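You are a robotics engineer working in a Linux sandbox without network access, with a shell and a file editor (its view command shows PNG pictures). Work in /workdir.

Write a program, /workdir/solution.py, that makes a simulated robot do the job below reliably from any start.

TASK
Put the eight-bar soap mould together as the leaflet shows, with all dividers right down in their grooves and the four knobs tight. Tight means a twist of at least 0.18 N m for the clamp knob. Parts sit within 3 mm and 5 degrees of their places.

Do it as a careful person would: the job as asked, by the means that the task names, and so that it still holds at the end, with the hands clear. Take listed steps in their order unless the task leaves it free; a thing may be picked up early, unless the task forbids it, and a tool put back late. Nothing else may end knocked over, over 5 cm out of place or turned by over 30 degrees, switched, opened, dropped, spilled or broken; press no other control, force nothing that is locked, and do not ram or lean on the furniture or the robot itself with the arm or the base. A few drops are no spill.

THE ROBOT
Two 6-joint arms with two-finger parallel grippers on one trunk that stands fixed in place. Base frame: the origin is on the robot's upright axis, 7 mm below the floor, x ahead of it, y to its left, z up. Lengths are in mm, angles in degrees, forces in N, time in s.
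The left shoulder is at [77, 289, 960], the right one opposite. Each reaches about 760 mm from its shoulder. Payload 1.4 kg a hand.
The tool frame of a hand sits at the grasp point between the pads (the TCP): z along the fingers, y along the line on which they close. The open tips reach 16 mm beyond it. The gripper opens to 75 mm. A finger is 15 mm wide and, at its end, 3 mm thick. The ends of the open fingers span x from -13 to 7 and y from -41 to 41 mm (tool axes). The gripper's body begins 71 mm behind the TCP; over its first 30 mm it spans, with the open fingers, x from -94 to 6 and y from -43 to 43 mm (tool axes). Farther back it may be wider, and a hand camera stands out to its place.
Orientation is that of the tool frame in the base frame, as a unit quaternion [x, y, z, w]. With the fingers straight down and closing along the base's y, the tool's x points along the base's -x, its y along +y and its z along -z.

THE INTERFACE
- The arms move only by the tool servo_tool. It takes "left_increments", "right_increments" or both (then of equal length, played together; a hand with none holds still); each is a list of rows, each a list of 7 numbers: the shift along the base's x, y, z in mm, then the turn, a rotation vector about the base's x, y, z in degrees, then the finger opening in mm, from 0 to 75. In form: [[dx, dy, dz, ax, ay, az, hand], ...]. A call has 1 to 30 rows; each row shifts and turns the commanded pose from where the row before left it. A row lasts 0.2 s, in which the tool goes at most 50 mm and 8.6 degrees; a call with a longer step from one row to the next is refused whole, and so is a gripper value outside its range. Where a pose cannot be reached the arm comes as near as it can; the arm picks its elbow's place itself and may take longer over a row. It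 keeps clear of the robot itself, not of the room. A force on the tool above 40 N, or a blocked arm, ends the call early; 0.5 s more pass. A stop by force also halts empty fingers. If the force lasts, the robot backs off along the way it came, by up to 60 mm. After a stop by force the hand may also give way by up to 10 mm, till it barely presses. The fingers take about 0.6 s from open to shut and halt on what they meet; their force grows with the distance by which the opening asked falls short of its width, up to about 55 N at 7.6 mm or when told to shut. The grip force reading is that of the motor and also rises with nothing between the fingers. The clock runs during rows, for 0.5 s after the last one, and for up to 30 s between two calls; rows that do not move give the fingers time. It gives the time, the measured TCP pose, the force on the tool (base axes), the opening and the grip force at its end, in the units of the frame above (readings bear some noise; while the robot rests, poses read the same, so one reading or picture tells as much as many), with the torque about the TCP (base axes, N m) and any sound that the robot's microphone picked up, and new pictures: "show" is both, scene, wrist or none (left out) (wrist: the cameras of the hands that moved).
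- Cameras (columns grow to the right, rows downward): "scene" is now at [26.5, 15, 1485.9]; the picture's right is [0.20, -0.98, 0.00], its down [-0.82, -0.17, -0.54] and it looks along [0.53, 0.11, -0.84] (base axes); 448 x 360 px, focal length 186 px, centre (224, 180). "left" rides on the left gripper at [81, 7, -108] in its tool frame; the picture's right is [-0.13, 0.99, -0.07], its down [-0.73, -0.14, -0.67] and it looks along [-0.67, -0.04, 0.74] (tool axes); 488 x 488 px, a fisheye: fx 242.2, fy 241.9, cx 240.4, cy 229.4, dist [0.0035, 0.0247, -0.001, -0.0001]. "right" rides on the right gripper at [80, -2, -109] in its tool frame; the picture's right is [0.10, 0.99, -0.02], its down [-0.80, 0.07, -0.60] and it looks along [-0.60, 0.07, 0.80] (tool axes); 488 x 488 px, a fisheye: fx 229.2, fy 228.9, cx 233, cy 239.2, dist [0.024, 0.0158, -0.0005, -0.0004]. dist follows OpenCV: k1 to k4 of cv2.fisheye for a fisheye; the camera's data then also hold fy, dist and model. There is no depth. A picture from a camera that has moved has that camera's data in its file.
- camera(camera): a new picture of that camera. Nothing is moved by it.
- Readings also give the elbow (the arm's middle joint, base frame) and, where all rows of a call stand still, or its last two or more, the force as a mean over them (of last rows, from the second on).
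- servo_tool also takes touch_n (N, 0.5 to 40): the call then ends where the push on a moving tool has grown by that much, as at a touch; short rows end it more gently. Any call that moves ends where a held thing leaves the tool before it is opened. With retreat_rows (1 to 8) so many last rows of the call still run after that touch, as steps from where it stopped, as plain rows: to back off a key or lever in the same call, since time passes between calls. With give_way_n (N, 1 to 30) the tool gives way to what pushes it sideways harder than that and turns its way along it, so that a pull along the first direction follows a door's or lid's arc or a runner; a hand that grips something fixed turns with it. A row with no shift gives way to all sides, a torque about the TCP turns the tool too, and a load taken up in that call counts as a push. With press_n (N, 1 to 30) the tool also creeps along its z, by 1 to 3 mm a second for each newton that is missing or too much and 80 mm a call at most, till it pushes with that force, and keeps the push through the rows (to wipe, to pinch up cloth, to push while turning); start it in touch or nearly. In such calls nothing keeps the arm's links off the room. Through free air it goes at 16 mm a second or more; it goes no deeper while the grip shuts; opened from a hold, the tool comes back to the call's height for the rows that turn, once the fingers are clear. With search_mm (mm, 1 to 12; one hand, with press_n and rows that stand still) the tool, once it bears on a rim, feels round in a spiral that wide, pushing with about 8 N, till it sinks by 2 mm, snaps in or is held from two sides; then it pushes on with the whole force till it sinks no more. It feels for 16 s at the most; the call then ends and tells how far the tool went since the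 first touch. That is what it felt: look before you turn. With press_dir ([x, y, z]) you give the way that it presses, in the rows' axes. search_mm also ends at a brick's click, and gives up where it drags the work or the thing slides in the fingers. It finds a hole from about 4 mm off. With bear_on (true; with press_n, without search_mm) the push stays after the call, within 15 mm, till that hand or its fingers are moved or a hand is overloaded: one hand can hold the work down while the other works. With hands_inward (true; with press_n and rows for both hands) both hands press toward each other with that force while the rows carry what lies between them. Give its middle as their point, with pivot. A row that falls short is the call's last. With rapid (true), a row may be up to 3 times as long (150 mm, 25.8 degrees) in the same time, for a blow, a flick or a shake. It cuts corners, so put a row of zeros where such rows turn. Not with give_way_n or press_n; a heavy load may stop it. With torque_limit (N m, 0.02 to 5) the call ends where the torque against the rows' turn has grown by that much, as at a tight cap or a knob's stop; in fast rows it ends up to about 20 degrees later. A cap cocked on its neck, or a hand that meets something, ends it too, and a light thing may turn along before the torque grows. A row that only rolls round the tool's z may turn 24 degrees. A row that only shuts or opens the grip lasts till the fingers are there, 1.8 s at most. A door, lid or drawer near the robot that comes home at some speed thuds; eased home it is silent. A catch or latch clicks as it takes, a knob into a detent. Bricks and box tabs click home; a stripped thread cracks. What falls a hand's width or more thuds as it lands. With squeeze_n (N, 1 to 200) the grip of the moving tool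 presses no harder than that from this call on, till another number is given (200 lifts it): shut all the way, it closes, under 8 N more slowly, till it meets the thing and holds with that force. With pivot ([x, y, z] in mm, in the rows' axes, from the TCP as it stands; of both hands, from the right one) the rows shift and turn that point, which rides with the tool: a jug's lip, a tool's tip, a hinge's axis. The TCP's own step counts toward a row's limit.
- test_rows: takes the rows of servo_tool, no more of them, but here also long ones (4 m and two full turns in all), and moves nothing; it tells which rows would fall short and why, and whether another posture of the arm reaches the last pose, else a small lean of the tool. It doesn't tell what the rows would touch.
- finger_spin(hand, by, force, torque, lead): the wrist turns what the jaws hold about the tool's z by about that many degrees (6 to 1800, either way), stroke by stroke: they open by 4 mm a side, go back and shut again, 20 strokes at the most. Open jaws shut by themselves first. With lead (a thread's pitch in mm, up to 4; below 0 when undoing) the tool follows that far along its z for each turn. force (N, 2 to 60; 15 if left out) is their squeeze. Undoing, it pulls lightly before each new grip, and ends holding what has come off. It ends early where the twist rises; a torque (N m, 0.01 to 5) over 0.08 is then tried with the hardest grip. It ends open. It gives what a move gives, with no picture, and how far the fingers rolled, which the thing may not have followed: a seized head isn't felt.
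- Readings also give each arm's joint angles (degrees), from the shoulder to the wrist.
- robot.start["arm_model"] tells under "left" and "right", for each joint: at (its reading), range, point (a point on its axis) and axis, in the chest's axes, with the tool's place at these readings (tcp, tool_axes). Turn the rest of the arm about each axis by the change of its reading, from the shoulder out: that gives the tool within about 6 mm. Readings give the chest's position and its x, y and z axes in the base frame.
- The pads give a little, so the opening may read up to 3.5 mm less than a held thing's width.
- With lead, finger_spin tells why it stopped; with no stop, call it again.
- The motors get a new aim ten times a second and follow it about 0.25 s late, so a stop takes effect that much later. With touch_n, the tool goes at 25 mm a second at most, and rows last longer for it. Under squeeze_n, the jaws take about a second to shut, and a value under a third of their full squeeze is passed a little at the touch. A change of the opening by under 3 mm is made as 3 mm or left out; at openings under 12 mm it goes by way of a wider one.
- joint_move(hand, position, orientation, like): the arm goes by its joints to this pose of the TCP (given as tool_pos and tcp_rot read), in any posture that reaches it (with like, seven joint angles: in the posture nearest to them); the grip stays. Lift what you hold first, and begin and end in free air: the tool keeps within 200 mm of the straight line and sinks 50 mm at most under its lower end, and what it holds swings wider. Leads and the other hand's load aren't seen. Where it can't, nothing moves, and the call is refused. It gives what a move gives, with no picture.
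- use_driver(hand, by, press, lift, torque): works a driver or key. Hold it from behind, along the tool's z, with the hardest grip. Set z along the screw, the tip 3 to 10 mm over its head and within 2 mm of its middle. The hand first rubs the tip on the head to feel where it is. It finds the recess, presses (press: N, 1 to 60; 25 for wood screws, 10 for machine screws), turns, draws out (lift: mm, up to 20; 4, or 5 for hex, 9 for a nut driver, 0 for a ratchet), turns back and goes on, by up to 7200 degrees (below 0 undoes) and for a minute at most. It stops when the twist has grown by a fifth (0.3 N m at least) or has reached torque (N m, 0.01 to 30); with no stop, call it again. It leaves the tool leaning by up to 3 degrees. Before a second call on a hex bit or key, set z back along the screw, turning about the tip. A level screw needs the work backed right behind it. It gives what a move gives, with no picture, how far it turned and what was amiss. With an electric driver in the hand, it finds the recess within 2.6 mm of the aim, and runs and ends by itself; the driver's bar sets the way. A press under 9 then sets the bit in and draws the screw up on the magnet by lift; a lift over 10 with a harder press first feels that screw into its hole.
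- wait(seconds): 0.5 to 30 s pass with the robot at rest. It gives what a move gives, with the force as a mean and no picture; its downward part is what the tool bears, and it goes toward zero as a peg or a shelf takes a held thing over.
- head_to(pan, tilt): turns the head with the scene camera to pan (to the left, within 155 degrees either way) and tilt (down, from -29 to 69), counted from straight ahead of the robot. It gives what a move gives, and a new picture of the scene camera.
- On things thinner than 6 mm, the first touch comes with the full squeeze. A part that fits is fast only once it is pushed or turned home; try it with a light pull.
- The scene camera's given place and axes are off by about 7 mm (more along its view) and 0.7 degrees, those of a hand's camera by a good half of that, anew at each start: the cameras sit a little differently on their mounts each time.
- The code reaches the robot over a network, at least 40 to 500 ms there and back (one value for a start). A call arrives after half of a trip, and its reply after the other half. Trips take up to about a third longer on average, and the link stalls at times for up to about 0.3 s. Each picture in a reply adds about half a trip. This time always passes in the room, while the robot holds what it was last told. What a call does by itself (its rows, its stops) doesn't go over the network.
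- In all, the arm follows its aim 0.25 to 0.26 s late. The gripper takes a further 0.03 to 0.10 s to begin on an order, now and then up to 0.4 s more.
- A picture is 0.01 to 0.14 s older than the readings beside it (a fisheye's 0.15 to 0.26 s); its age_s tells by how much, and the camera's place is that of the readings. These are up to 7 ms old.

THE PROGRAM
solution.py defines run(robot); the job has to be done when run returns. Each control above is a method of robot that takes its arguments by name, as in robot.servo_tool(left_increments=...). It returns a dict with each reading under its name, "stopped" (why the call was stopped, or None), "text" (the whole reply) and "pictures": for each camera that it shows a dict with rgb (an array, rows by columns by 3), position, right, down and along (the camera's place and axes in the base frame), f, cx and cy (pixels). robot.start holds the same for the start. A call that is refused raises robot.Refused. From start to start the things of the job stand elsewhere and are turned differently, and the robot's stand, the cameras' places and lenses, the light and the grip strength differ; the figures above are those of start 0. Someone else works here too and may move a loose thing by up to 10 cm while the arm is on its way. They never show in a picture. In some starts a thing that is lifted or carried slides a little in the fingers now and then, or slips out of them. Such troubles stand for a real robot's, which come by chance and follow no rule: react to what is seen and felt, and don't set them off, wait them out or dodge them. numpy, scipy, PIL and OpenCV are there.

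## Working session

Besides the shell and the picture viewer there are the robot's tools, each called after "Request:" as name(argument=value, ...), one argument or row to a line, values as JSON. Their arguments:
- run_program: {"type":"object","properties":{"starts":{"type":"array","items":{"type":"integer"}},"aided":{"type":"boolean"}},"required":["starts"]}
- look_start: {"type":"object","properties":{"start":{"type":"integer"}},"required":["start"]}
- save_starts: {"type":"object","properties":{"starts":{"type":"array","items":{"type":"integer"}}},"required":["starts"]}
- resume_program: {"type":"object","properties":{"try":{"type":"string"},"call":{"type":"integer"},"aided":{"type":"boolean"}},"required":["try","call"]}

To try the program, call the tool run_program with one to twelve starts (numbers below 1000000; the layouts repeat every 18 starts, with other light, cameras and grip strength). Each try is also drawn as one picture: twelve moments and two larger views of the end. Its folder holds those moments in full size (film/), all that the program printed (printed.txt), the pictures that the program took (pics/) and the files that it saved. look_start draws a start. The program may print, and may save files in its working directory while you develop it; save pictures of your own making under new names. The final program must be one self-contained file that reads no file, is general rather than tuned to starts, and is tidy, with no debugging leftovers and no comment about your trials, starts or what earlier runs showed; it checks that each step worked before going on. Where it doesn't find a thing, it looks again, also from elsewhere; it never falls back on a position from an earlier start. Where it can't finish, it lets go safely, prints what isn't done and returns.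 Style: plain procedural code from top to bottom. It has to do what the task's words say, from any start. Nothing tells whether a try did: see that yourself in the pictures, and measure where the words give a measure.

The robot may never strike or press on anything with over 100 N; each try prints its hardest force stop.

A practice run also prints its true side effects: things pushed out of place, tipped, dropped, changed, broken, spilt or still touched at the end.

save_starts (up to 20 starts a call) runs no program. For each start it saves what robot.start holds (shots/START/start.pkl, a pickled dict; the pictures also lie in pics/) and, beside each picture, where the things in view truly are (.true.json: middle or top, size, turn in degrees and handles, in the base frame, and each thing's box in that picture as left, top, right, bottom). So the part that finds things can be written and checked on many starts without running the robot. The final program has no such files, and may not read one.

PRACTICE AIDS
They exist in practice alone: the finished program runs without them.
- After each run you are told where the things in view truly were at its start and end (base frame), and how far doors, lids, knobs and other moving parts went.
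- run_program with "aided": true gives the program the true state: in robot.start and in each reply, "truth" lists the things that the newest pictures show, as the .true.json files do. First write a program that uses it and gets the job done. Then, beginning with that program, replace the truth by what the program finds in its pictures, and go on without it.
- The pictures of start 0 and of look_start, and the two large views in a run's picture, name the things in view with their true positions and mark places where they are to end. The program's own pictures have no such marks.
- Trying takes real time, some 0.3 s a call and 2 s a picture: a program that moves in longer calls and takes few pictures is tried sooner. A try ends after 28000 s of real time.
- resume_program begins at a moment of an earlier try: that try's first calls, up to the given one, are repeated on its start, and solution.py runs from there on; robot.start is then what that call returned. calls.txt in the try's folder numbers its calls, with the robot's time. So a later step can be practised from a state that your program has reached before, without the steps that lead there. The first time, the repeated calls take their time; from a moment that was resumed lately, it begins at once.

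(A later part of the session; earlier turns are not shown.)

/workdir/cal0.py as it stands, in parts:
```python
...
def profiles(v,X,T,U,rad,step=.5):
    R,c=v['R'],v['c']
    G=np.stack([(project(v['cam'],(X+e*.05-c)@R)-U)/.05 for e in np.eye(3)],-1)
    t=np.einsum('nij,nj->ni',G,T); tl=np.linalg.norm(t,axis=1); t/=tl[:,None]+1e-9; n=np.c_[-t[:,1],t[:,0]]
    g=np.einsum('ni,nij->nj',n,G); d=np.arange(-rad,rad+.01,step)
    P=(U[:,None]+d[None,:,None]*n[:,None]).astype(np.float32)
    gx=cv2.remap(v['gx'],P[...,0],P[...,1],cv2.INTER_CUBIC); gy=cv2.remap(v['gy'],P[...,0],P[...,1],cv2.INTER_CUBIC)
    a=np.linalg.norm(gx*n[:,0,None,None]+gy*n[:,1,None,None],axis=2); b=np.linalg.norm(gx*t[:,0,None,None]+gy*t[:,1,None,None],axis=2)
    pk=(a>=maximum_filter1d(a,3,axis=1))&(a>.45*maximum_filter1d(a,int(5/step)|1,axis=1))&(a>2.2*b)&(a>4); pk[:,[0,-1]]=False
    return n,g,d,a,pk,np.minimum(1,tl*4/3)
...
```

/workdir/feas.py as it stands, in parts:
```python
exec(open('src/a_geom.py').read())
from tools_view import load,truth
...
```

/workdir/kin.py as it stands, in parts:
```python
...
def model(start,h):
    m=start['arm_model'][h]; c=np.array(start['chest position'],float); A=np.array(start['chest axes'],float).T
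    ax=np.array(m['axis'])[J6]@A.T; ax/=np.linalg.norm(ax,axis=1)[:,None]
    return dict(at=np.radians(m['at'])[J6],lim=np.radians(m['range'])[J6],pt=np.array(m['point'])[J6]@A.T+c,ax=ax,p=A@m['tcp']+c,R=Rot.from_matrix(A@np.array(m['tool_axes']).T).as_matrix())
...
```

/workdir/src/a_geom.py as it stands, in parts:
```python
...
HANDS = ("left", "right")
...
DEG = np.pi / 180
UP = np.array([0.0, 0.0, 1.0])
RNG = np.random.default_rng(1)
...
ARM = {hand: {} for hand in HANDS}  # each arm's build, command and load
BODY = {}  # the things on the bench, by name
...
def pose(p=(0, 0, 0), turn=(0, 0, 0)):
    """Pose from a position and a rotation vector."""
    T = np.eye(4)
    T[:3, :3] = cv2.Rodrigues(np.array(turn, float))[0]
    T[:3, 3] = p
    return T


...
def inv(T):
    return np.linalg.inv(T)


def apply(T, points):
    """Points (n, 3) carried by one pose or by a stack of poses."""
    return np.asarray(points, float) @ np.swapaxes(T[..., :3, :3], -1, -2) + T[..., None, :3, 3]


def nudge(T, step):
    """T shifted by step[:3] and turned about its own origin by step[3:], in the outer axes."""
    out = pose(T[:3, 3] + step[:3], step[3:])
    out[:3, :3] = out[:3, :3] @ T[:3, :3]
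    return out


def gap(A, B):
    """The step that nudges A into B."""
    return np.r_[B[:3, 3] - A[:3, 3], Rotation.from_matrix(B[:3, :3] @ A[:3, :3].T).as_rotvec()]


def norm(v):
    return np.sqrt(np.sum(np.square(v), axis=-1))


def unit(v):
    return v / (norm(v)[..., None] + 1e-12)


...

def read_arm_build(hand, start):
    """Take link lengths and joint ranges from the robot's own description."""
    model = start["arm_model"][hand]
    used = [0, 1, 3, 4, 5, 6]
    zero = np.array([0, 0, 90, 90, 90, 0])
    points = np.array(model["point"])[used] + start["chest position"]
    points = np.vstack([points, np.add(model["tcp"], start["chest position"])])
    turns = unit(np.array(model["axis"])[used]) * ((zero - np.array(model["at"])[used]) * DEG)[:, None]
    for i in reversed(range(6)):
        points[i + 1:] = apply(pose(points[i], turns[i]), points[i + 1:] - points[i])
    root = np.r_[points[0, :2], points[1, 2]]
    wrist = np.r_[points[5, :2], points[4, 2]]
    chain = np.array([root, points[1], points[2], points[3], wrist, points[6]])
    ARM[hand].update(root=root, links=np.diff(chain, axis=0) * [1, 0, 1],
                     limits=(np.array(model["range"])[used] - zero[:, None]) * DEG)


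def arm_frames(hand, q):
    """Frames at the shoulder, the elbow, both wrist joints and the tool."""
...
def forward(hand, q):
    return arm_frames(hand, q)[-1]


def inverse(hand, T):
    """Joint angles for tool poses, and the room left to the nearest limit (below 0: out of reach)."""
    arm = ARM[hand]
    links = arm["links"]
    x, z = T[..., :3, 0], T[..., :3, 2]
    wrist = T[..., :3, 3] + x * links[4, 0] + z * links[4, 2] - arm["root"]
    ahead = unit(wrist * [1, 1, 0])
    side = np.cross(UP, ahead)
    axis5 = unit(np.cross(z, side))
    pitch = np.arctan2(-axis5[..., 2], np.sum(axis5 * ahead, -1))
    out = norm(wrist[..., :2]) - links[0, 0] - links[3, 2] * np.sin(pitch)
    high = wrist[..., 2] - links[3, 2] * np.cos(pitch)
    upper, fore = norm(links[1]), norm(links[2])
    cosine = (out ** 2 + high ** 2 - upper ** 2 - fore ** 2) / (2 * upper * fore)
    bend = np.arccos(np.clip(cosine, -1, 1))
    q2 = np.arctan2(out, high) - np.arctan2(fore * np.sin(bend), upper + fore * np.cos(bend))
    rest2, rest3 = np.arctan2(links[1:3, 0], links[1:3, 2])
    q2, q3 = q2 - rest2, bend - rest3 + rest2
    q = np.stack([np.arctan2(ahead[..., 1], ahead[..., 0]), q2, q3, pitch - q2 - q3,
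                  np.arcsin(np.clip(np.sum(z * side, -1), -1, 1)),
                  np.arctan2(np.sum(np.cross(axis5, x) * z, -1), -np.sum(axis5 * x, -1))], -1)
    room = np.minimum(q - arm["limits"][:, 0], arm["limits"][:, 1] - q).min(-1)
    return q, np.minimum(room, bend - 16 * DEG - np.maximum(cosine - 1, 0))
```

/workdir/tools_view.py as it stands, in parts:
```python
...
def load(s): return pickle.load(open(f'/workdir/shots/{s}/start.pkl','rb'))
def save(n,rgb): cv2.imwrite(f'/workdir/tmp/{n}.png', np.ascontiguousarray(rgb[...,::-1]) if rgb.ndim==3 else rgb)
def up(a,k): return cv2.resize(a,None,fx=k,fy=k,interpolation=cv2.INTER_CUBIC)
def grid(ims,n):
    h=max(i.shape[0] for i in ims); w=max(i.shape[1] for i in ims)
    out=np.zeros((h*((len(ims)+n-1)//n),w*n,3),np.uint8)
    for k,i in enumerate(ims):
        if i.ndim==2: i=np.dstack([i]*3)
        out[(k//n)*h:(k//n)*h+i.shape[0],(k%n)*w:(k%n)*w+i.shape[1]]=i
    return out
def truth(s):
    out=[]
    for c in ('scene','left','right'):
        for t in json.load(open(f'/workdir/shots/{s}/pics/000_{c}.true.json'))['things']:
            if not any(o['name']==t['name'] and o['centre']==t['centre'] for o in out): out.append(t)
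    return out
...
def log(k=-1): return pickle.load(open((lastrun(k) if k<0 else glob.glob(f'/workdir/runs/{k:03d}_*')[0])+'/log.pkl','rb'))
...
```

View /workdir/tmp/a.png

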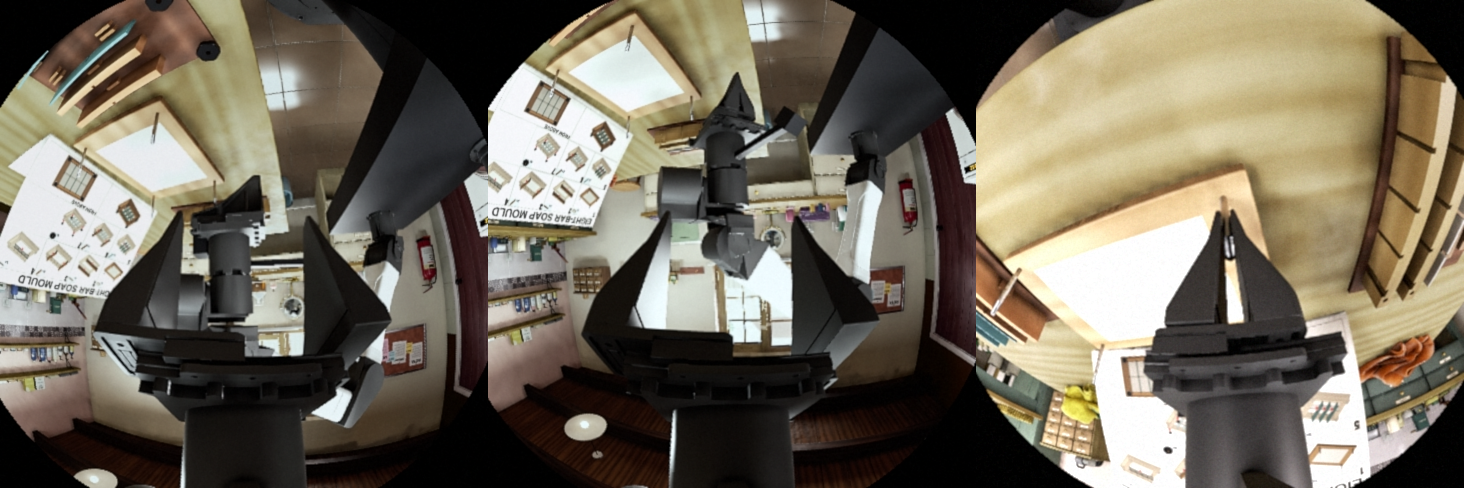

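```bash
cd /workdir && df -h . | tail -1 && python - <<'E'
s=open('src/a_geom.py').read()
s=s.replace('''def norm(v):''','''def adjoint(T):
    """Carries a small step given in T's own axes to the outer axes and origin."""
    out = np.zeros((6, 6))
    out[:3, :3] = out[3:, 3:] = T[:3, :3]
    out[:3, 3:] = np.cross(T[:3, 3], T[:3, :3].T).T
    return out


def norm(v):''')
s=s.replace('''    room = np.minimum(q - arm["limits"][:, 0], arm["limits"][:, 1] - q).min(-1)
    return q, np.minimum(room, bend - 16 * DEG - np.maximum(cosine - 1, 0))''','''    return q, joint_room(hand, q) - np.maximum(cosine - 1, 0)


def joint_room(hand, q):
    limits = ARM[hand]["limits"]
    return np.minimum(q - limits[:, 0], limits[:, 1] - q).min(-1)''')
s=s.replace('''    ARM[hand].update(root=root, links=np.diff(chain, axis=0) * [1, 0, 1],
                     limits=(np.array(model["range"])[used] - zero[:, None]) * DEG)''','''    links = np.diff(chain, axis=0) * [1, 0, 1]
    limits = (np.array(model["range"])[used] - zero[:, None]) * DEG
    stretched = -np.diff(np.arctan2(links[1:3, 0], links[1:3, 2]))[0]
    limits[2, 0] = max(limits[2, 0], stretched + 16 * DEG)
    ARM[hand].update(root=root, links=links, limits=limits)''')
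s=s.replace('''    used = [0, 1, 3, 4, 5, 6]
    zero = np.array([0, 0, 90, 90, 90, 0])
''','').replace('[used]','[JOINTS]').replace('(zero -','(ZERO -').replace('- zero[','- ZERO[')
s=s.replace('''
def read_arm_build''','''
JOINTS = [0, 1, 3, 4, 5, 6]  # the readings that stand for real joints
ZERO = np.array([0, 0, 90, 90, 90, 0])  # what they read in that posture, in degrees


def read_arm_build''')
open('src/a_geom.py','w').write(s)
E
cat > src/b_shapes.py <<'E'
# ---------------------------------------------------------------- the kit's shapes
# At nominal size; the kit's true scale is measured. Each thing's origin is its middle, with x along its
# length, y toward its grooved face and z up. An edge sample is a point, a direction and, for the outline
# of a round stud, a sideways offset.

STUDS = np.array([(x, y, 80.0) for x in (-128.6, 128.6) for y in (-90.0, 90.0)])  # their tips, on the base
LINER = np.array([107.4, 81.0, 10.2])  # a corner of the white liner, on the base
LEAFLET_LEAN = 20 * DEG
COUNT = {"base": 1, "side": 2, "end board": 2, "long divider": 1, "cross divider": 3, "bar": 2, "knob": 4,
         "long tray": 1, "short tray": 1, "leaflet": 1}
NAMES = {kind: [f"{kind} {i + 1}" if n > 1 else kind for i in range(n)] for kind, n in COUNT.items()}


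def line(a, b, spacing=4.0, offset=0.0):
    a, b = np.array(a, float), np.array(b, float)
    n = max(1, int(norm(b - a) / spacing))
    return np.c_[a + np.outer((np.arange(n) + 0.5) / n, b - a), np.tile([*unit(b - a), offset], (n, 1))]


def ring(x, y, z, radius, n=10):
    a = np.arange(n) * 2 * np.pi / n
    return np.c_[x + radius * np.cos(a), y + radius * np.sin(a), z + 0 * a, -np.sin(a), np.cos(a), 0 * a, 0 * a]


def board(size, cuts=(), depth=0.0, axis=1, sign=1, spacing=4.0):
    """A board with cuts (place, width) of one depth in the face that looks along sign * axis."""
    half = np.array(size, float) / 2
    length, face, other = half[0], sign * half[axis], half[3 - axis]
    floor = face - sign * depth

    def point(x, across, along):
        return (x, across, along) if axis == 1 else (x, along, across)

    outline = [(length, face), (length, -face), (-length, -face), (-length, face)]
    stops = [-length]
    for x, width in cuts:
        a, b = x - width / 2, x + width / 2
        outline += [(a, face), (a, floor), (b, floor), (b, face)]
        stops += [a, b]
    edges = []
    for a, b in zip(outline, outline[1:] + outline[:1]):
        edges += [line(point(*a, h), point(*b, h), spacing) for h in (-other, other)]
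        edges.append(line(point(*a, -other), point(*a, other), spacing))
    boxes = [(point(-length, -face, -other), point(length, floor, other))]
    if cuts:
        boxes += [(point(a, -face, -other), point(b, face, other))
                  for a, b in np.reshape(stops + [length], (-1, 2))]
    return dict(half=half, edges=np.vstack(edges), boxes=np.sort(boxes, 1), solids=np.array([[-half, half]]))


def make_shapes():
    narrow = [(-54.7, 5.3), (0, 5.3), (54.7, 5.3)]
    shapes = {"base": board((302.2, 216.2, 18)),
              "side": board((287, 18, 45), [(-113.4, 13.4), *narrow, (113.4, 13.4)], 5),
              "end board": board((170.4, 12, 45), [(0, 5.2)], 4),
              "long divider": board((221, 4, 44), narrow, 22.6, axis=2),
              "cross divider": board((170.2, 4, 44), [(0, 5.4)], 22.6, axis=2, sign=-1),
              "bar": board((208, 32, 10)),
              "knob": board((30, 30, 18)),
              "long tray": board((303, 232, 8), spacing=8),
              "short tray": board((252, 232, 8), spacing=8),
              "leaflet": board((420, 2, 280), spacing=10)}
    more = {"side": [ring(x, 0, z, 3.7) for x in (-128.6, 128.6) for z in (-22.5, 22.5)],
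            "bar": [ring(x, 0, z, 3.7) for x in (-90, 90) for z in (-5, 5)],
            "base": [line((x, y, 12), (x, y, z - 3), offset=r) for x, y, z in STUDS for r in (-2.9, 2.9)]}
    corners = LINER * [(1, 1, 1), (-1, 1, 1), (-1, -1, 1), (1, -1, 1)]
    more["base"] += [line(corners[i - 1], corners[i]) for i in range(4)]
    for kind, edges in more.items():
        shapes[kind]["edges"] = np.vstack([shapes[kind]["edges"], *edges])
    studs = np.stack([STUDS - (3, 3, 71), STUDS + (3, 3, 0)], 1)
    shapes["base"]["solids"] = np.vstack([shapes["base"]["solids"], studs])
    shapes["knob"]["edges"] = np.vstack([ring(0, 0, 9, 14.6, 28), ring(0, 0, -2, 14.6, 28), ring(0, 0, 9, 3, 8)])
    shapes["knob"]["boxes"] = np.array([[(-x, -y, -2), (x, y, 9)] for x, y in ((13.3, 5.5), (10.2, 10.2), (5.5, 13.3))])
    shapes["knob"]["solids"] = np.array([[(-x, -y, -9), (x, y, 9)] for x, y in ((15, 6), (11.5, 11.5), (6, 15))])
    return shapes


def make_hand_balls():
    """Balls that fill a shut hand: middle, radius, and the way each one goes as the fingers open."""
    level = [-60, -50, -40, -30, -20, -10, 0, 16]
    back = [-94, -90, -65, -50, -38, -28, -19, -4]
    thick = [23.5, 23.3, 20, 16, 11.5, 7, 5.3, 2.6]
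    balls = []
    for z in (14.6, 11.5, 8, 4, 0, -4, -9, -14, -20, -28, -38, -50):
        r = np.interp(z, level, thick) / 2
        rear = np.interp(z, level, back)
        for x in np.linspace(6 - r, rear + r, int((6 - rear) / max(3, 1.4 * r))):
            balls += [(x, side * r, z, r, side) for side in (-1, 1)]
    balls += [(x, y, -75, 16, 0) for x in (-87, -61, -35, -9) for y in (-30, -10, 10, 30)]
    balls += [(-44, 0, z, 32, 0) for z in (-110, -135, -160, -190)]
    balls += [(x, 0, z, 15, 0) for x, z in ((0, -168), (22, -157), (44, -146), (66, -135))]
    return np.array(balls + [(88, 0, -115, 24, 0)])


SHAPE = make_shapes()
HAND_BALLS = make_hand_balls()


def hand_balls(opening):
    """Middles, in the tool's axes, and radii of the balls that fill a hand."""
    return HAND_BALLS[:, :3] + np.outer(HAND_BALLS[:, 4], (0, opening / 2, 0)), HAND_BALLS[:, 3]


def limb_balls(frames):
    """Middles and radii of the balls that fill an arm above its hand."""
    shoulder, elbow, knuckle = (frame[..., None, :3, 3] for frame in frames[:3])
    along = np.linspace(0, 1, 6)[:, None]
    middles = [shoulder + along * (elbow - shoulder), elbow + along * (knuckle - elbow),
               apply(frames[3], [(62, 0, 0)])]
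    return np.concatenate(middles, -2), np.full(13, 40.0)
E
cat > src/c_belief.py <<'E'
# ---------------------------------------------------------------- what the robot believes
# One Kalman filter holds the errors of both arms and all cameras, the kit's scale and each thing's pose.
# A thing's pose counts from its parent: the room (None), a hand or the base.

ARM_DOUBTS = {"offset": [2.2 * DEG] * 6,  # of the joints' zeros
              "sag": np.array([0, 0.12, 0.12, 0.5, 0.5, 0.3]) * DEG,  # per N m of gravity
              "play": [0.12 * DEG] * 6,  # toward the way that the joint last went
              "wobble": np.array([0.05, 0.06, 0.07, 0.12, 0.12, 0.12]) * DEG,  # anew in each posture
              "stand": [3.0] * 3,
              "mount": [3.5] * 3 + [0.5 * DEG] * 3,
              "lens": [1.2, 1.2, 0.004]}
DOUBTS = {(hand, key): value for hand in HANDS for key, value in ARM_DOUBTS.items()}
DOUBTS.update({("scene", "mount"): [6, 6, 10] + [0.7 * DEG] * 3, ("scene", "lens"): [1, 1, 0.004], "scale": [0.05]})
DOUBTS.update({name: [0.0] * 6 for names in NAMES.values() for name in names})
SLOT = {key: slice(end - len(value), end)
        for (key, value), end in zip(DOUBTS.items(), itertools.accumulate(map(len, DOUBTS.values())))}
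COV = np.diag(np.concatenate(list(DOUBTS.values())) ** 2)
MEAN = np.zeros(len(COV))


def scale():
    return 1 + MEAN[SLOT["scale"]][0]


def half_size(name):
    return SHAPE[BODY[name]["kind"]]["half"] * scale()


def bench():
    """Height of the bench top."""
    return place("base")[2, 3] - half_size("base")[2]


def joint_lines(hand, frames):
    """A point on each joint's axis, and that axis."""
    shoulder, elbow, knuckle, wrist = frames[:4]
    root = np.broadcast_to(pose(ARM[hand]["root"]), shoulder.shape)
    carriers = ((root, 2), (shoulder, 1), (elbow, 1), (knuckle, 1), (wrist, 0), (wrist, 2))
    return (np.stack([T[..., :3, 3] for T, _ in carriers], -2), np.stack([T[..., :3, i] for T, i in carriers], -2))


def gravity_torque(hand, q):
    """Torque of the links' weight on each joint, in N m."""
    frames = arm_frames(hand, q)
    points, axes = joint_lines(hand, frames)
    middles = np.concatenate([(points[..., :-1, :] + points[..., 1:, :]) / 2,
                              apply(frames[4], [(-44, 0, -100)])], -2)
    borne = np.triu(np.ones((6, 6))) * [0, 1.47, 1.0, 0.47, 0.4, 0.9]
    moment = borne @ middles - borne.sum(1)[:, None] * points
    return np.sum(np.cross(moment, -0.00981 * UP) * axes, -1)


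def joint_error(hand, q):
    """By how much the joints truly stand beyond the readings q."""
    offset, sag, play, wobble = (MEAN[SLOT[hand, key]] for key in ("offset", "sag", "play", "wobble"))
    return offset + sag * gravity_torque(hand, q) + play * ARM[hand]["way"] + wobble


def true_frames(hand, q=None):
    q = ARM[hand]["q"] if q is None else q
    stand = pose(MEAN[SLOT[hand, "stand"]])
    return [stand @ frame for frame in arm_frames(hand, q + joint_error(hand, q))]


def tool(hand, q=None):
    """Where the tool truly is at the readings q, or now."""
    return true_frames(hand, q)[-1]


def reach(hand, T):
    """Joint readings at which the tool truly is at T, and the room left to the joints' limits."""
    true, room = inverse(hand, pose(-MEAN[SLOT[hand, "stand"]]) @ T)
    q = true - joint_error(hand, true - MEAN[SLOT[hand, "offset"]])
    return q, np.minimum(room + 2 * DEG, joint_room(hand, q))


def place(name):
    """Pose in the room of a thing, a hand or the room itself."""
    if name is None:
        return np.eye(4)
    if name in HANDS:
        return tool(name)
    step = MEAN[SLOT[name]]
    return place(BODY[name]["parent"]) @ BODY[name]["pose"] @ pose(step[:3], step[3:])


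def place_slope(name):
    """How that pose moves with each number in the filter."""
    if name is None:
        return np.zeros((6, len(MEAN)))
    if name not in HANDS:
        slope = place_slope(BODY[name]["parent"])
        slope[:, SLOT[name]] = adjoint(place(name))
        return slope
    slope = place_slope(None)
    points, axes = joint_lines(name, true_frames(name))
    joints = np.c_[np.cross(points, axes), axes].T
    factors = dict(offset=1, wobble=1, play=ARM[name]["way"], sag=gravity_torque(name, ARM[name]["q"]))
    for key, factor in factors.items():
        slope[:, SLOT[name, key]] = joints * factor
    slope[:3, SLOT[name, "stand"]] = np.eye(3)
    return slope


def forget(name):
    COV[SLOT[name], :] = COV[:, SLOT[name]] = MEAN[SLOT[name]] = 0
    BODY.pop(name, None)


def add_thing(name, kind, T, doubt):
    forget(name)
    BODY[name] = dict(kind=kind, parent=None, pose=T)
    loosen(name, doubt)


def loosen(name, doubt, frame=None):
    """Admit that a thing may have moved (mm and degrees) in the axes of frame, or in its own."""
    carry = np.eye(6) if frame is None else adjoint(inv(place(name)) @ frame)
    spread = carry * (np.array(doubt) * [1, 1, 1, DEG, DEG, DEG])
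    COV[SLOT[name], SLOT[name]] += spread @ spread.T


def attach(name, parent):
    """From now on the thing rides on parent."""
    T = place(name)
    change = np.eye(len(MEAN))
    change[SLOT[name]] = adjoint(inv(T)) @ (place_slope(name) - place_slope(parent))
    COV[:] = change @ COV @ change.T
    BODY[name]["parent"] = parent
    set_place(name, T)


def set_place(name, T):
    MEAN[SLOT[name]] = 0
    BODY[name]["pose"] = inv(place(BODY[name]["parent"])) @ T


def assume(name, T, parent, doubt):
    """Learn that a thing is at T, as seen from parent, to within doubt (mm and degrees; inf for not known)."""
    known = np.isfinite(doubt)
    now = place(name)
    slope = (adjoint(inv(now)) @ (place_slope(name) - place_slope(parent)))[known]
    noise = (np.array(doubt) * [1, 1, 1, DEG, DEG, DEG])[known]
    gain = np.linalg.solve(slope @ COV @ slope.T + np.diag(noise ** 2), slope @ COV).T
    MEAN[:] += gain @ gap(np.eye(4), inv(now) @ T)[known]
    COV[:] -= gain @ slope @ COV


def note_joints(hand, q):
    """Follow an arm to new readings: its play changes sides and its wobble is renewed."""
    arm, slot = ARM[hand], SLOT[hand, "wobble"]
    step = q - arm["q"]
    arm["way"] = np.clip(arm["way"] + step / (0.25 * DEG), -1, 1)
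    arm["q"] = q
    keep = np.exp(-norm(step) / (25 * DEG))
    MEAN[slot] *= keep
    COV[slot, :] *= keep
    COV[:, slot] *= keep
    COV[slot, slot] += np.diag((1 - keep ** 2) * ARM_DOUBTS["wobble"] ** 2)


def family(name):
    """A thing and all that rides on it."""
    return [other for other, body in BODY.items() if name in (other, body["parent"])]


def arm_balls(hand, q=None, opening=None):
    """Middles and radii of the balls that fill a whole arm."""
    frames = true_frames(hand, q)
    middles, radii = hand_balls(ARM[hand]["width"] if opening is None else opening)
    limb, limb_radii = limb_balls(frames)
    return np.concatenate([apply(frames[-1], middles), limb], -2), np.r_[radii, limb_radii]
E
cat > src/d_vision.py <<'E'
# ---------------------------------------------------------------- matching shapes to pictures

def picture_pose(picture):
    axes = np.c_[picture["right"], picture["down"], picture["along"]]
    return pose(picture["position"], Rotation.from_matrix(axes).as_rotvec())


def make_view(camera, picture):
    """A picture, its colour slopes and where the arms were as it was taken."""
    smooth = cv2.GaussianBlur(np.asarray(picture["rgb"], np.float32), (0, 0), 0.6)
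    view = dict(camera=camera, picture=picture, smooth=smooth,
                slopes=[cv2.Scharr(smooth, cv2.CV_32F, *order) / 32 for order in ((1, 0), (0, 1))])
    aim(view)
    free = np.zeros(smooth.shape[:2], np.uint8)
    free[3:-3, 3:-3] = 1
    for hand in HANDS:
        middles, radii = arm_balls(hand)
        local = apply(inv(view["pose"]), middles)
        ahead = (local[:, 2] > 0.1 * norm(local)) & (norm(local) > radii + 25)
        local, radii = local[ahead], radii[ahead] * 1.25 + (1.5 if hand == camera else 8)
        sizes = picture["f"] * radii / np.sqrt(local[:, 2] * norm(local))
        for pixel, size in zip(project(view, local), sizes):
            cv2.circle(free, tuple(int(u) for u in pixel), int(size + 2), 0, -1)
    view["free"] = free > 0
    return view


def aim(view):
    """Bring a fresh view's camera up to date with the filter."""
    camera = view["camera"]
    given = tool(camera) @ ARM[camera]["mount"] if camera in HANDS else picture_pose(view["picture"])
    error = MEAN[SLOT[camera, "mount"]]
    view["pose"] = given @ pose(error[:3], error[3:])
    picture, lens = view["picture"], MEAN[SLOT[camera, "lens"]]
    view["centre"] = np.float32(lens[:2] + (picture["cx"], picture["cy"]))
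    view["focal"] = np.float32((1 + lens[2]) * np.array([picture["f"], picture.get("fy", picture["f"])]))


def view_slope(view):
    slope = place_slope(view["camera"] if view["camera"] in HANDS else None)
    slope[:, SLOT[view["camera"], "mount"]] = adjoint(view["pose"])
    return slope


def project(view, local):
    """Pixels of points that are given in the camera's axes."""
    x, y, z = local[..., 0], local[..., 1], local[..., 2]
    if view["picture"].get("model") == "fisheye":
        k1, k2, k3, k4 = map(float, view["picture"]["dist"])
        radius = np.sqrt(x * x + y * y) + 1e-6
        angle = np.arctan2(radius, z)
        square = angle * angle
        factor = angle * (1 + square * (k1 + square * (k2 + square * (k3 + square * k4)))) / radius
    else:
        factor = 1 / np.maximum(z, 1)
    return np.stack([x * factor, y * factor], -1) * view["focal"] + view["centre"]


def in_picture(view, points):
    """Pixels of points in the room, and which of them the picture shows past the arms."""
    local = apply(inv(view["pose"]), points)
    pixels = project(view, local)
    rows, columns = view["free"].shape
    free = view["free"][pixels[..., 1].clip(0, rows - 1).astype(int), pixels[..., 0].clip(0, columns - 1).astype(int)]
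    return pixels, free & (local[..., 2] > 0.5 * norm(local))


def hidden(eye, points, kind, T):
    """Which points a thing hides from eye."""
    back = inv(T)
    start = apply(back, [eye])[0] / scale()
    ray = apply(back, points) / scale() - start + 1e-9
    boxes = SHAPE[kind]["boxes"] + np.array([[0.15], [-0.15]])
    if kind == "base" or "tray" in kind:
        boxes[:, 1, 2] -= 3
    low, high = ((boxes[:, i, None] - start) / ray for i in (0, 1))
    enter, leave = np.minimum(low, high).max(-1), np.maximum(low, high).min(-1)
    return ((enter < leave) & (enter < 1) & (leave > 0)).any(0)


def layout(without=()):
    return {name: (body["kind"], place(name)) for name, body in BODY.items() if name not in without}


def seen_edges(view, kind, T, others):
    """The edge samples that a view should show of a thing at T: points and directions in its own axes."""
    edges, eye = SHAPE[kind]["edges"], view["pose"][:3, 3]
    sight = edges[:, :3] * scale() - apply(inv(T), [eye])
    across = np.cross(edges[:, 3:6], unit(sight))
    edges = np.c_[edges[:, :3] + unit(across) * edges[:, 6:], edges[:, 3:6]]
    length = 4 * norm(across) * view["focal"][0] / norm(sight)
    sparse = (np.arange(len(edges)) * 0.618) % 1 < length / 3
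    edges = edges[sparse & in_picture(view, apply(T, edges[:, :3] * scale()))[1]]
    for other in [(kind, T), *others]:
        if len(edges):
            edges = edges[~hidden(eye, apply(T, edges[:, :3] * scale()), *other)]
    return edges


def in_room(edges, T):
    return np.c_[apply(T, edges[:, :3] * scale()), edges[:, 3:] @ T[:3, :3].T]


def edge_pixels(view, edges):
    """For edge samples in the room: pixels, normals in the picture, and pixels along them per mm."""
    local = apply(inv(view["pose"]), edges[:, :3])
    pixels = project(view, local)
    slope = np.stack([(project(view, local + 0.05 * axis) - pixels) / 0.05 for axis in view["pose"][:3, :3]], -1)
    along = unit(np.einsum("nij,nj->ni", slope, edges[:, 3:]))
    normals = np.c_[-along[:, 1], along[:, 0]]
    return pixels, normals, np.einsum("ni,nij->nj", normals, slope)


def nearest_edges(view, pixels, normals, radius=3.5):
    """Distance along each normal to the nearest edge in the picture, and how clear that edge is."""
    steps = np.arange(-radius, radius + 0.01, 0.5)
    spots = np.float32(pixels[:, None] + steps[:, None] * normals[:, None])
    gx, gy = (cv2.remap(slope, spots, None, cv2.INTER_CUBIC) for slope in view["slopes"])
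    nx, ny = normals.T[:, :, None, None]
    across, along = norm(gx * nx + gy * ny), norm(gx * ny - gy * nx)
    peaks = ((across >= ndimage.maximum_filter1d(across, 3)) & (across > 0.4 * ndimage.maximum_filter1d(across, 9))
             & (across > 2.2 * along) & (across > 3.5))
    peaks[:, [0, -1]] = False
    k = np.argmin(np.where(peaks, np.abs(steps), 99), 1).clip(1, len(steps) - 2)
    i = np.arange(len(k))
    before, top, after = across[i, k - 1], across[i, k], across[i, k + 1]
    fine = np.clip(0.5 * (before - after) / (before - 2 * top + after - 1e-9), -0.5, 0.5)
    return steps[k] + 0.5 * fine, peaks[i, k] * top / (top + 10)


def backed(view, edges):
    """Which edge samples in the room lie on an edge in the picture."""
    if not len(edges):
        return np.zeros(0, bool)
    pixels, normals, slope = edge_pixels(view, edges)
    miss, clear = nearest_edges(view, pixels, normals)
    return (clear > 0) & (np.abs(miss) < 0.6 + 0.25 * norm(slope))


def edge_maps(view):
    """The picture's edges sorted into twelve directions, at full, half and quarter size."""
    if "maps" not in view:
        gx, gy = view["slopes"]
        xx, yy, xy = (np.einsum("ijk,ijk->ij", a, b) for a, b in ((gx, gx), (gy, gy), (gx, gy)))
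        angle, strength = np.arctan2(2 * xy, xx - yy) / 2, np.sqrt(np.hypot(xx - yy, 2 * xy))
        rows, columns = np.indices(angle.shape, np.float32)
        ridge = view["free"] & (strength > 3.5)
        for side in (-1, 1):
            ridge &= strength >= cv2.remap(strength, columns + side * np.cos(angle), rows + side * np.sin(angle),
                                           cv2.INTER_LINEAR)
        apart = np.abs((angle[ridge, None] * 12 / np.pi - np.arange(12) + 6) % 12 - 6)
        layers = np.zeros(angle.shape + (12,), np.float32)
        layers[ridge] = np.clip(1.7 - apart, 0, 1) * (strength / (strength + 12))[ridge, None]
        view["maps"] = []
        for _ in range(3):
            near = cv2.GaussianBlur(layers, (0, 0), 0.9)
            view["maps"].append(np.float16(3 * (near - cv2.blur(near, (11, 11)))))
            layers = 2 * cv2.pyrDown(layers)
    return view["maps"]


def best_step(sightings, middle, spread, tries=1200):
    """The step about middle, drawn from spread (6 by n), that best lays edge samples on their views' edges."""
    prepared, widest = [], 0
    for view, edges in sightings:
        edges = edges[RNG.permutation(len(edges))[:max(150, 450 // len(sightings))]]
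        _, normals, slope = edge_pixels(view, edges)
        arms = edges[:, :3] - middle
        widest = max(widest, np.percentile(norm(np.c_[slope, np.cross(arms, slope)] @ spread), 80))
        layer = np.round(np.arctan2(normals[:, 1], normals[:, 0]) * 12 / np.pi).astype(int) % 12
        prepared.append((view, np.float32(arms), layer))

    def merit(draws, level):
        steps = draws @ spread.T
        turns = Rotation.from_rotvec(steps[:, 3:]).as_matrix()
        total = 0
        for view, arms, layer in prepared:
            back, chart = inv(view["pose"]), edge_maps(view)[level]
            local = (np.float32(back[:3, :3] @ turns).reshape(-1, 3) @ arms.T).reshape(len(steps), 3, -1)
            local += np.float32(apply(back, middle + steps[:, :3]))[..., None]
            pixels = (project(view, local.transpose(0, 2, 1)) / 2 ** level + 0.5).astype(np.int32)
            index = pixels[..., 1].clip(0, len(chart) - 1) * chart.shape[1] + pixels[..., 0].clip(0, chart.shape[1] - 1)
            total = total + chart.ravel()[index * 12 + layer].sum(1, dtype=np.float32)
        return total / sum(len(arms) for _, arms, _ in prepared) - 0.002 * np.sum(draws ** 2, 1)

    levels = [2, 2, 1, 1, 1, 0, 0, 0, 0] if widest > 8 else [1, 1, 0, 0, 0, 0] if widest > 2.5 else [0, 0, 0, 0]
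    size = spread.shape[1]
    draws = RNG.normal(size=(tries, size)) * np.linspace(0, 2, tries)[:, None] ** 0.5
    for age, level in enumerate(levels):
        best = draws[np.argsort(-merit(draws, level))[:20]]
        a, b, c = best[RNG.integers(0, 20, (3, tries // 3))]
        draws = a + (b - c) * RNG.uniform(0, 0.7, (len(a), 1)) + RNG.normal(size=a.shape) * 0.12 * 0.7 ** age
        draws += RNG.normal(size=a.shape) * (RNG.random(a.shape) < 0.06)
        draws = np.vstack([best, draws])
    return spread @ draws[0]


def relative_slope(view, name, middle):
    """How a thing moves against the camera, as a step about middle, with each number in the filter."""
    return adjoint(pose(-middle)) @ (place_slope(name) - view_slope(view))


def blur_of(view, slope, edges):
    """By how many pixels edge samples in the room may be off, given their slope."""
    pull = edge_pixels(view, edges)[2]
    rows = np.c_[pull, np.cross(edges[:, :3], pull)]
    return np.sqrt(np.percentile(np.sum(rows @ (slope @ COV @ slope.T) * rows, 1), 95))


def snap(view, name, edges):
    """Search widely for the edge samples that move with a thing, and shift the belief to the best place."""
    middle = edges[:, :3].mean(0)
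    slope = relative_slope(view, name, middle)
    units = np.array([1, 1, 1, 100, 100, 100])
    doubt = slope @ COV @ slope.T + np.diag(1e-4 / units ** 2)
    sizes, ways = np.linalg.eigh(doubt * np.outer(units, units))
    step = best_step([(view, edges)], middle, ways * np.sqrt(sizes.clip(0)) / units[:, None])
    wanted = inv(view["pose"]) @ nudge(pose(middle), step) @ pose(-middle) @ place(name)
    for _ in range(3):
        rest = pose(-middle) @ view["pose"] @ wanted @ inv(place(name)) @ pose(middle)
        MEAN[:] += COV @ slope.T @ np.linalg.solve(doubt, gap(np.eye(4), rest))
        aim(view)


def visible_things(view, names):
    """The edge samples in view of each of those things that shows at all."""
    things, found = layout(), {}
    for name in names:
        others = [thing for other, thing in things.items() if other != name]
        edges = seen_edges(view, *things[name], others)
        if len(edges) >= 12:
            found[name] = edges
    return found


def settle(view, things):
    """Shift the belief till the things' edge samples lie on the nearest edges; gives the new covariance."""
    prior, after = view["prior"], COV
    for widths in ((1.5, 1.0, 0.7), (0.6, 0.4)):
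        terms, camera = [], view_slope(view)
        for name, local in things.items():
            T = place(name)
            edges = in_room(local, T)
            pixels, normals, pull = edge_pixels(view, edges)
            miss, clear = nearest_edges(view, pixels, normals)
            rows = np.c_[pull, np.cross(edges[:, :3], pull), np.sum(pull * (local[:, :3] @ T[:3, :3].T), 1),
                         normals, np.sum(normals * (pixels - view["centre"]), 1)]
            slope = np.vstack([place_slope(name) - camera, np.zeros((4, len(MEAN)))])
            slope[6, SLOT["scale"]] = 1
            slope[7:, SLOT[view["camera"], "lens"]] = np.eye(3)
            noise = np.hypot(0.8, (1.5 if "tray" in name else 0.5) * norm(pull))
            terms.append((rows / noise[:, None], slope, miss / noise, clear))
        start = MEAN.copy()
        for width in widths:
            firmness, force = np.zeros_like(COV), np.zeros_like(MEAN)
            for rows, slope, miss, clear in terms:
                weight = clear / (1 + ((miss - rows @ (slope @ (MEAN - start))) / width) ** 2) ** 1.5
                firmness += slope.T @ (rows.T * weight @ rows) @ slope
                force += slope.T @ (rows.T @ (weight * (miss + rows @ (slope @ (start - prior)))))
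            after = np.linalg.solve(np.eye(len(MEAN)) + COV @ firmness, COV)
            MEAN[:] = prior + after @ force
        aim(view)
    return (after + after.T) / 2


def match(view, names, leader, least):
    """Fit things that move with leader to a fresh view; the fit is kept if that share of their edges is backed."""
    view["prior"] = MEAN.copy()
    things = visible_things(view, names)
    if things:
        edges = np.vstack([in_room(local, place(name)) for name, local in things.items()])
        if blur_of(view, place_slope(leader) - view_slope(view), edges) > 0.8:
            snap(view, leader, edges)
            things = visible_things(view, names)
    if things:
        after = settle(view, things)
        hits = {name: backed(view, in_room(local, place(name))) for name, local in things.items()}
        view["backing"].update({name: (hit.mean(), len(hit)) for name, hit in hits.items()})
        if np.concatenate(list(hits.values())).mean() >= least:
            COV[:] = after
            return True
    MEAN[:] = view["prior"]
    aim(view)
    return False


def study(view, least=0.4):
    """Learn from a fresh view: first from the things whose places are well known, then from each of the others."""
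    view["backing"] = {}
    things = visible_things(view, [name for name in BODY if name != "leaflet"])
    leaders = [name for name in BODY if BODY[name]["parent"] != "base" and set(family(name)) & set(things)]
    leaders.sort(key=lambda name: -sum(len(things.get(member, ())) for member in family(name)))
    standing = [name for name in leaders if BODY[name]["parent"] is None]
    edges = {name: np.vstack([in_room(things[member], place(member)) for member in family(name) if member in things])
             for name in standing}
    slopes = {name: place_slope(name) for name in standing}
    groups = [[anchor] + [name for name in standing if name != anchor
                          and blur_of(view, slopes[name] - slopes[anchor], edges[name]) < 1.2]
              for anchor in standing[:3]]
    steady = max(groups, key=lambda group: sum(len(edges[name]) for name in group), default=[])
    if steady and not match(view, [member for name in steady for member in family(name)], steady[0], least):
        steady = []
    for name in leaders:
        if name not in steady and sum(len(things.get(member, ())) for member in family(name)) >= 25:
            match(view, family(name), name, least)
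    return view
E
cat > dev.py <<'E'
# loads the source modules into one namespace for offline work
import os
os.environ.setdefault('OPENBLAS_NUM_THREADS','1')
import glob,pickle,time,sys
for _f in sorted(glob.glob('/workdir/src/*.py')): exec(compile(open(_f).read(),_f,'exec'))
from tools_view import load,truth,save,up,grid,plot
np.set_printoptions(precision=2,suppress=True,linewidth=200)
exec(open('/workdir/devtruth.py').read())
def draw(view,k=1.6,things=None,crop=330):
    im=up(view['picture']['rgb'],k).copy(); things=things or layout()
    fr=up(view['free'].astype(np.uint8),k); im[cv2.morphologyEx(fr,cv2.MORPH_GRADIENT,np.ones((2,2)))>0]=(0,0,255)
    for n,(kind,T) in things.items():
        e=in_room(seen_edges(view,kind,T,[t for m,t in things.items() if m!=n]),T)
        if not len(e): continue
        for u,ok in zip(edge_pixels(view,e)[0],backed(view,e)): cv2.circle(im,(int(((u[0]+.5)*k-.5)*8),int(((u[1]+.5)*k-.5)*8)),7,(0,255,0) if ok else (255,0,0),-1,cv2.LINE_AA,3)
    return im if view['camera']=='scene' else im[:int(crop*k)][::-1,::-1]
COV0=COV.copy()
def reset():
    COV[:]=COV0; MEAN[:]=0; BODY.clear()
E
cat > devtruth.py <<'E'
TKIND={'mould base':'base','grooved side':'side','end board':'end board','long divider':'long divider','cross divider':'cross divider','clamp bar':'bar','clamp knob':'knob','long parts board':'long tray','short parts board':'short tray','soap mould leaflet':'leaflet'}
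def tpose(t):
    k=TKIND[t['name']]; z=t['centre'][2]
    if k=='base': z=t['foot_top_z'][0]+9*t['size'][0]/303
    return k,pose([*t['centre'][:2],z],(0,0,(t['yaw']-(90 if k in('end board','bar','long tray','short tray') else 0))*DEG))
E
cat > t_track.py <<'E'
from dev import *
def joints(hand,r):
    q=(np.array(r[hand+'_joint angles'])[JOINTS]-ZERO)*DEG*[-1,1,1,1,1,1]
    T=pose(r[hand+'_tool_pos'],Rotation.from_quat(r[hand+'_tcp_rot']).as_rotvec())
    return inverse(hand,T)[0]
ims=[]
for path,st in(('runs/008_start6',6),('runs/008_start9',9)):
    reset(); L=pickle.load(open(path+'/log.pkl','rb')); s=L[0][2]
    for h in HANDS:
        read_arm_build(h,s); ARM[h].update(q=joints(h,s),way=np.zeros(6),width=75.); ARM[h]['mount']=inv(forward(h,ARM[h]['q']))@picture_pose(s['pictures'][h])
    T=truth(st); used=set()
    for t in T:
        k,P=tpose(t); n=[n for n in NAMES[k] if n not in used][0]; used.add(n)
        add_thing(n,k,nudge(P,RNG.normal(size=6)*[2,2,1,0,0,.01]),[3,3,3,.05 if k=='base' else .5,.05 if k=='base' else .5,1]); BODY[n]['true']=P
    i=0
    for n,k,r in L[1:]:
        if 'left_tool_pos' in r:
            for h in HANDS: note_joints(h,joints(h,r)); ARM[h]['width']=r[h+'_grip_width']
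        for c,p in (r.get('pictures') or {}).items():
            if i>28: break
            t0=time.time(); v=make_view(c,p); P0=v['pose'].copy(); study(v); g=gap(P0,v['pose'])
            if i%2==0 or i<3: print(i,c[0],'%.2fs'%(time.time()-t0),'%.1fmm %.2fdeg'%(norm(g[:3]),norm(g[3:])/DEG),' '.join('%s%s:%.2f/%d'%(n[0],n[-1],*b) for n,b in v['backing'].items() if b[1]>40))
            if i in(0,14): ims.append(draw(v,1.5))
            i+=1
    print('scale',scale(),T[0]['size'][0]/303)
    for h in HANDS:
        for key in('offset','sag','play','mount','lens'):
            u=np.r_[1,1,1,DEG,DEG,DEG] if key=='mount' else [1,1,.01] if key=='lens' else DEG
            print(h,key,MEAN[SLOT[h,key]]/u,np.sqrt(np.diag(COV))[SLOT[h,key]]/u)
    W=BODY['base']['true']@inv(place('base'))
    print(np.array([gap(BODY[n]['true'],W@place(n))/np.r_[1,1,1,DEG,DEG,DEG] for n in BODY]).T.round(1))
save('a',grid(ims,2))
E
python t_track.py
```

```text
/dev/vda        252G  2.8G   79G   4% /
0 l 1.10s 4.6mm 2.17deg be:0.93/542 s2:0.87/262 s1:0.83/234 lr:0.85/149 e1:0.78/77 b1:0.65/43 e2:0.75/44
1 l 0.76s 2.9mm 0.34deg be:0.89/295 c1:0.47/70 e1:0.91/121 e2:0.87/91 sy:0.29/82 c2:0.55/71 c3:0.79/53
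2 l 0.58s 1.7mm 0.05deg s2:0.86/394 be:0.90/405 s1:0.82/212 lr:0.79/114 b1:0.75/110
4 l 0.42s 0.6mm 0.11deg be:0.89/310 s2:0.86/273 s1:0.77/244 lr:0.81/106 b1:0.72/72
6 l 0.47s 1.2mm 0.29deg be:0.92/411 s2:0.89/168 s1:0.77/56 e1:0.79/53 sy:0.10/50
8 l 0.45s 1.2mm 0.36deg s2:0.92/185 be:0.90/283 s1:0.91/198 lr:0.83/174 b2:0.91/137 b1:0.82/114
10 l 0.53s 0.2mm 0.14deg be:0.89/513 s1:0.75/246 s2:0.92/242 lr:0.87/180 e1:0.83/92 e2:0.85/81 b1:0.64/76 b2:0.91/76 c2:0.15/62 sy:0.29/58 c3:0.90/51 c1:0.13/63
12 l 0.59s 0.4mm 0.17deg be:0.82/564 s1:0.82/230 s2:0.85/201 lr:0.81/135 e1:0.82/92 e2:0.80/76 b2:0.92/65 c2:0.76/41 c1:0.52/60
14 r 0.48s 5.6mm 5.78deg be:0.92/454 s2:0.81/301 s1:0.72/195 lr:0.53/108 b1:0.70/101 e1:0.86/74 sy:0.84/43
16 r 0.63s 3.8mm 0.82deg be:0.83/310 e2:0.87/110 e1:0.94/95 s2:0.26/46 c2:0.48/94 c1:0.43/91 c3:0.90/81 sy:0.28/61
18 r 0.62s 1.5mm 0.41deg be:0.80/462 s2:0.56/245 s1:0.62/114 c3:0.89/93 c2:0.55/78 e1:0.82/73 e2:0.81/69 lr:0.42/64 c1:0.20/64 sy:0.47/98 k3:0.75/52 k2:0.71/51
20 r 0.52s 0.8mm 0.23deg be:0.91/388 e1:0.84/121 e2:0.80/102 sy:0.45/86 c2:0.33/84 c3:0.53/83 c1:0.23/70 s2:0.67/46 k2:0.77/47
22 r 0.34s 0.7mm 0.29deg be:0.91/444 s2:0.70/194 e1:0.93/105 s1:0.65/95 lr:0.53/57
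24 r 0.49s 1.7mm 0.46deg be:0.82/328 e2:0.90/106 e1:0.89/105 c3:0.90/101 c1:0.10/92 c2:0.66/90 sy:0.46/71 s2:0.49/65 k2:0.89/44
26 r 0.43s 1.1mm 0.30deg be:0.86/459 s2:0.72/216 s1:0.66/115 e1:0.95/75 lr:0.43/69 e2:0.98/48
28 s 0.35s 6.0mm 0.07deg be:0.84/164 s2:0.56/96 s1:0.39/93 lr:0.54/56 b1:0.51/49 b2:0.62/48 sy:0.68/47
scale 1.0529282589531506 1.0528052805280528
left offset [ 0.32 -0.35  0.58 -1.32 -0.56 -2.01] [0.15 0.46 0.63 0.35 0.09 0.48]
left sag [0.   0.02 0.01 0.3  0.27 0.  ] [0.   0.04 0.1  0.21 0.28 0.3 ]
left play [-0.17 -0.02 -0.02 -0.01 -0.07 -0.05] [0.02 0.03 0.05 0.05 0.03 0.03]
left mount [ 2.16  1.14 -0.83  0.    0.19  0.16] [1.04 0.48 0.54 0.08 0.3  0.37]
left lens [ 0.77 -0.31 -0.17] [0.36 0.3  0.07]
right offset [-1.08 -0.59 -0.35 -0.35  2.81 -4.14] [0.14 0.31 0.63 0.25 0.09 0.47]
right sag [ 0.    0.06  0.05  0.18 -0.03  0.  ] [0.   0.02 0.1  0.2  0.3  0.3 ]
right play [-0.12 -0.07 -0.05 -0.02 -0.14 -0.04] [0.02 0.04 0.06 0.05 0.04 0.04]
right mount [-1.4  -1.11  3.81 -0.01 -0.01  0.41] [1.12 0.47 0.55 0.11 0.29 0.38]
right lens [-0.56 -0.2  -0.01] [0.48 0.42 0.09]
[[ -0.   -1.9  -2.7  -1.2  -2.2  -2.5   0.5   1.1   6.6   1.2   1.1   0.2   0.1   0.9   1.6  -0.4]
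 [ -0.    0.4   1.    0.4   0.7   0.7  -1.5  -0.6  16.   -3.   -1.2   1.8  -1.1  -1.5  -1.3   2. ]
 [  0.   -1.6  -1.3  -1.7  -1.1  -1.3  -1.6  -1.4  -8.5 -11.5  -1.4  -9.7  -0.7  -0.9  -1.3  -1.5]
 [ -0.    0.1   0.3  -0.    0.4  -0.2  -0.3  -0.1  -0.1   0.    0.   -0.   -0.1  -0.   -0.    0.9]
 [ -0.    0.1   0.1   0.2   0.1   0.1   0.1   0.1  -0.1  -0.2   0.   -0.1  -0.1  -0.1  -0.1  -0.4]
 [ -0.    0.1   0.1  -0.1   0.8   0.1   0.   -0.   -0.1   0.4   0.5   0.2  -0.5  -0.4   0.6   0.1]]
0 l 0.77s 5.7mm 1.43deg be:0.83/354 s1:0.82/165 lr:0.82/152 s2:0.90/148 ly:0.97/67 b1:0.84/82 b2:0.98/48
1 l 0.81s 4.7mm 0.46deg be:0.91/300 e1:0.82/176 e2:0.73/95 c1:0.65/60 c2:0.60/60 c3:0.76/49
2 l 0.59s 1.7mm 0.31deg s1:0.75/244 s2:0.91/232 lr:0.66/118 be:0.90/262 b1:0.84/113 ly:0.75/97
4 l 0.42s 0.7mm 0.26deg s2:0.93/214 be:0.89/264 s1:0.72/229 lr:0.78/152 b1:0.77/113 ly:0.76/66 b2:0.93/56
6 l 0.40s 1.1mm 0.51deg be:0.86/443 s2:0.92/109 s1:0.75/79
8 l 0.40s 1.0mm 0.22deg s2:0.68/241 s1:0.71/233 be:0.72/186 lr:0.85/178 b2:0.79/145 b1:0.82/131
10 l 0.38s 0.3mm 0.18deg be:0.93/521 s1:0.76/254 s2:0.89/223 lr:0.68/190 e1:0.70/121 b1:0.75/122 ly:0.75/114 b2:0.84/82 e2:0.74/43
12 l 0.39s 0.7mm 0.33deg be:0.83/386 s1:0.74/239 s2:0.91/229 lr:0.80/203 e1:0.71/102 b2:0.88/105 b1:0.85/89 ly:0.93/72 e2:0.80/46
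14 r 0.50s 6.7mm 2.82deg be:0.82/416 s2:0.58/100 s1:0.57/87 lr:0.28/53 ly:0.65/46 b1:0.39/46 e1:0.88/152 e2:0.79/129 c1:0.40/67
16 r 0.34s 2.0mm 0.09deg be:0.80/462 s2:0.80/176 s1:0.57/132 ly:0.75/63 lr:0.27/55 b1:0.61/54
18 r 0.41s 1.6mm 0.20deg be:0.90/249 e1:0.77/173 e2:0.77/116 c2:0.63/101 c1:0.38/97 c3:0.51/77 k1:0.76/51 k2:0.65/43
20 r 0.45s 0.5mm 0.10deg e2:0.71/159 be:0.80/414 e1:0.74/155 c1:0.46/129 s2:0.84/116 c2:0.87/107 s1:0.55/94 c3:0.70/82 lr:0.73/62 ly:0.83/42
22 r 0.35s 0.7mm 0.10deg be:0.81/520 e1:0.89/115 s2:0.84/85 e2:0.83/52 s1:0.51/45
24 r 0.35s 0.8mm 0.11deg be:0.89/283 e1:0.76/147 e2:0.70/101 c1:0.40/73 c2:0.75/72 c3:0.47/66 k1:0.77/52 k2:0.65/48 k3:0.45/42
26 r 0.36s 0.7mm 0.12deg be:0.79/334 e1:0.68/121 e2:0.84/120 s2:0.78/118 c1:0.46/90 s1:0.67/85 c2:0.69/51 lr:0.53/51
28 s 0.26s 2.1mm 0.81deg be:0.79/171 s1:0.45/98 s2:0.72/75 lr:0.43/60 b2:0.83/53 e1:0.69/48 e2:0.54/48 c3:0.50/44 b1:0.54/46 c1:0.52/42 c2:0.50/42 ly:0.76/42
scale 1.005274544223577 1.0
left offset [ 0.38 -0.26  0.36  0.88  0.23 -0.57] [0.14 0.44 0.61 0.31 0.09 0.48]
left sag [ 0.    0.    0.03  0.38  0.51 -0.  ] [0.   0.04 0.1  0.22 0.28 0.3 ]
left play [-0.13 -0.03 -0.    0.04 -0.07 -0.05] [0.02 0.03 0.03 0.05 0.03 0.03]
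left mount [-0.03  4.53  0.13  0.1  -0.07 -0.02] [1.03 0.46 0.48 0.09 0.32 0.36]
left lens [ 0.5  -0.   -0.15] [0.49 0.39 0.09]
right offset [ 0.23 -0.1  -0.31 -1.7  -0.98  2.02] [0.15 0.47 0.62 0.31 0.1  0.48]
right sag [0.   0.02 0.02 0.2  0.22 0.  ] [0.   0.03 0.09 0.21 0.34 0.3 ]
right play [-0.09  0.   -0.    0.02 -0.06 -0.02] [0.02 0.04 0.05 0.05 0.05 0.04]
right mount [-1.57  3.31  4.82 -0.49 -0.2  -0.15] [1.02 0.49 0.63 0.1  0.32 0.35]
right lens [ 0.64 -0.28 -0.39] [0.44 0.38 0.1 ]
[[-0.  -0.4  0.2  0.2  0.5 -0.  -1.6 -1.3 -5.7 -3.  -3.6 -2.5 -2.4 -2.3 -3.9 -0.4]
 [ 0.   1.   2.1  0.5  2.2  1.5 -1.3 -1.4  1.4 -1.5 -2.8 -1.  -1.1 -1.  -1.1  1.4]
 [ 0.  -0.8 -1.6 -0.8 -1.5 -1.4 -0.9 -0.7 -1.6 -0.5 -1.6 -2.4 -1.8 -1.8 -2.1 -9.6]
 [-0.   0.2  0.3 -0.   0.3  0.1 -0.3 -0.5 -0.1 -0.3 -0.2 -0.2 -0.2 -0.1 -0.1 -0.1]
 [-0.   0.1  0.1  0.1  0.1  0.1  0.1 -0.   0.  -0.   0.3 -0.  -0.1 -0.1 -0.1  0.1]
 [-0.  -0.6 -0.4 -0.6 -0.6 -0.6 -0.2 -0.3 -0.6 -0.5 -0.4  0.3  0.4 -0.7 -0.3 -0.7]]
```

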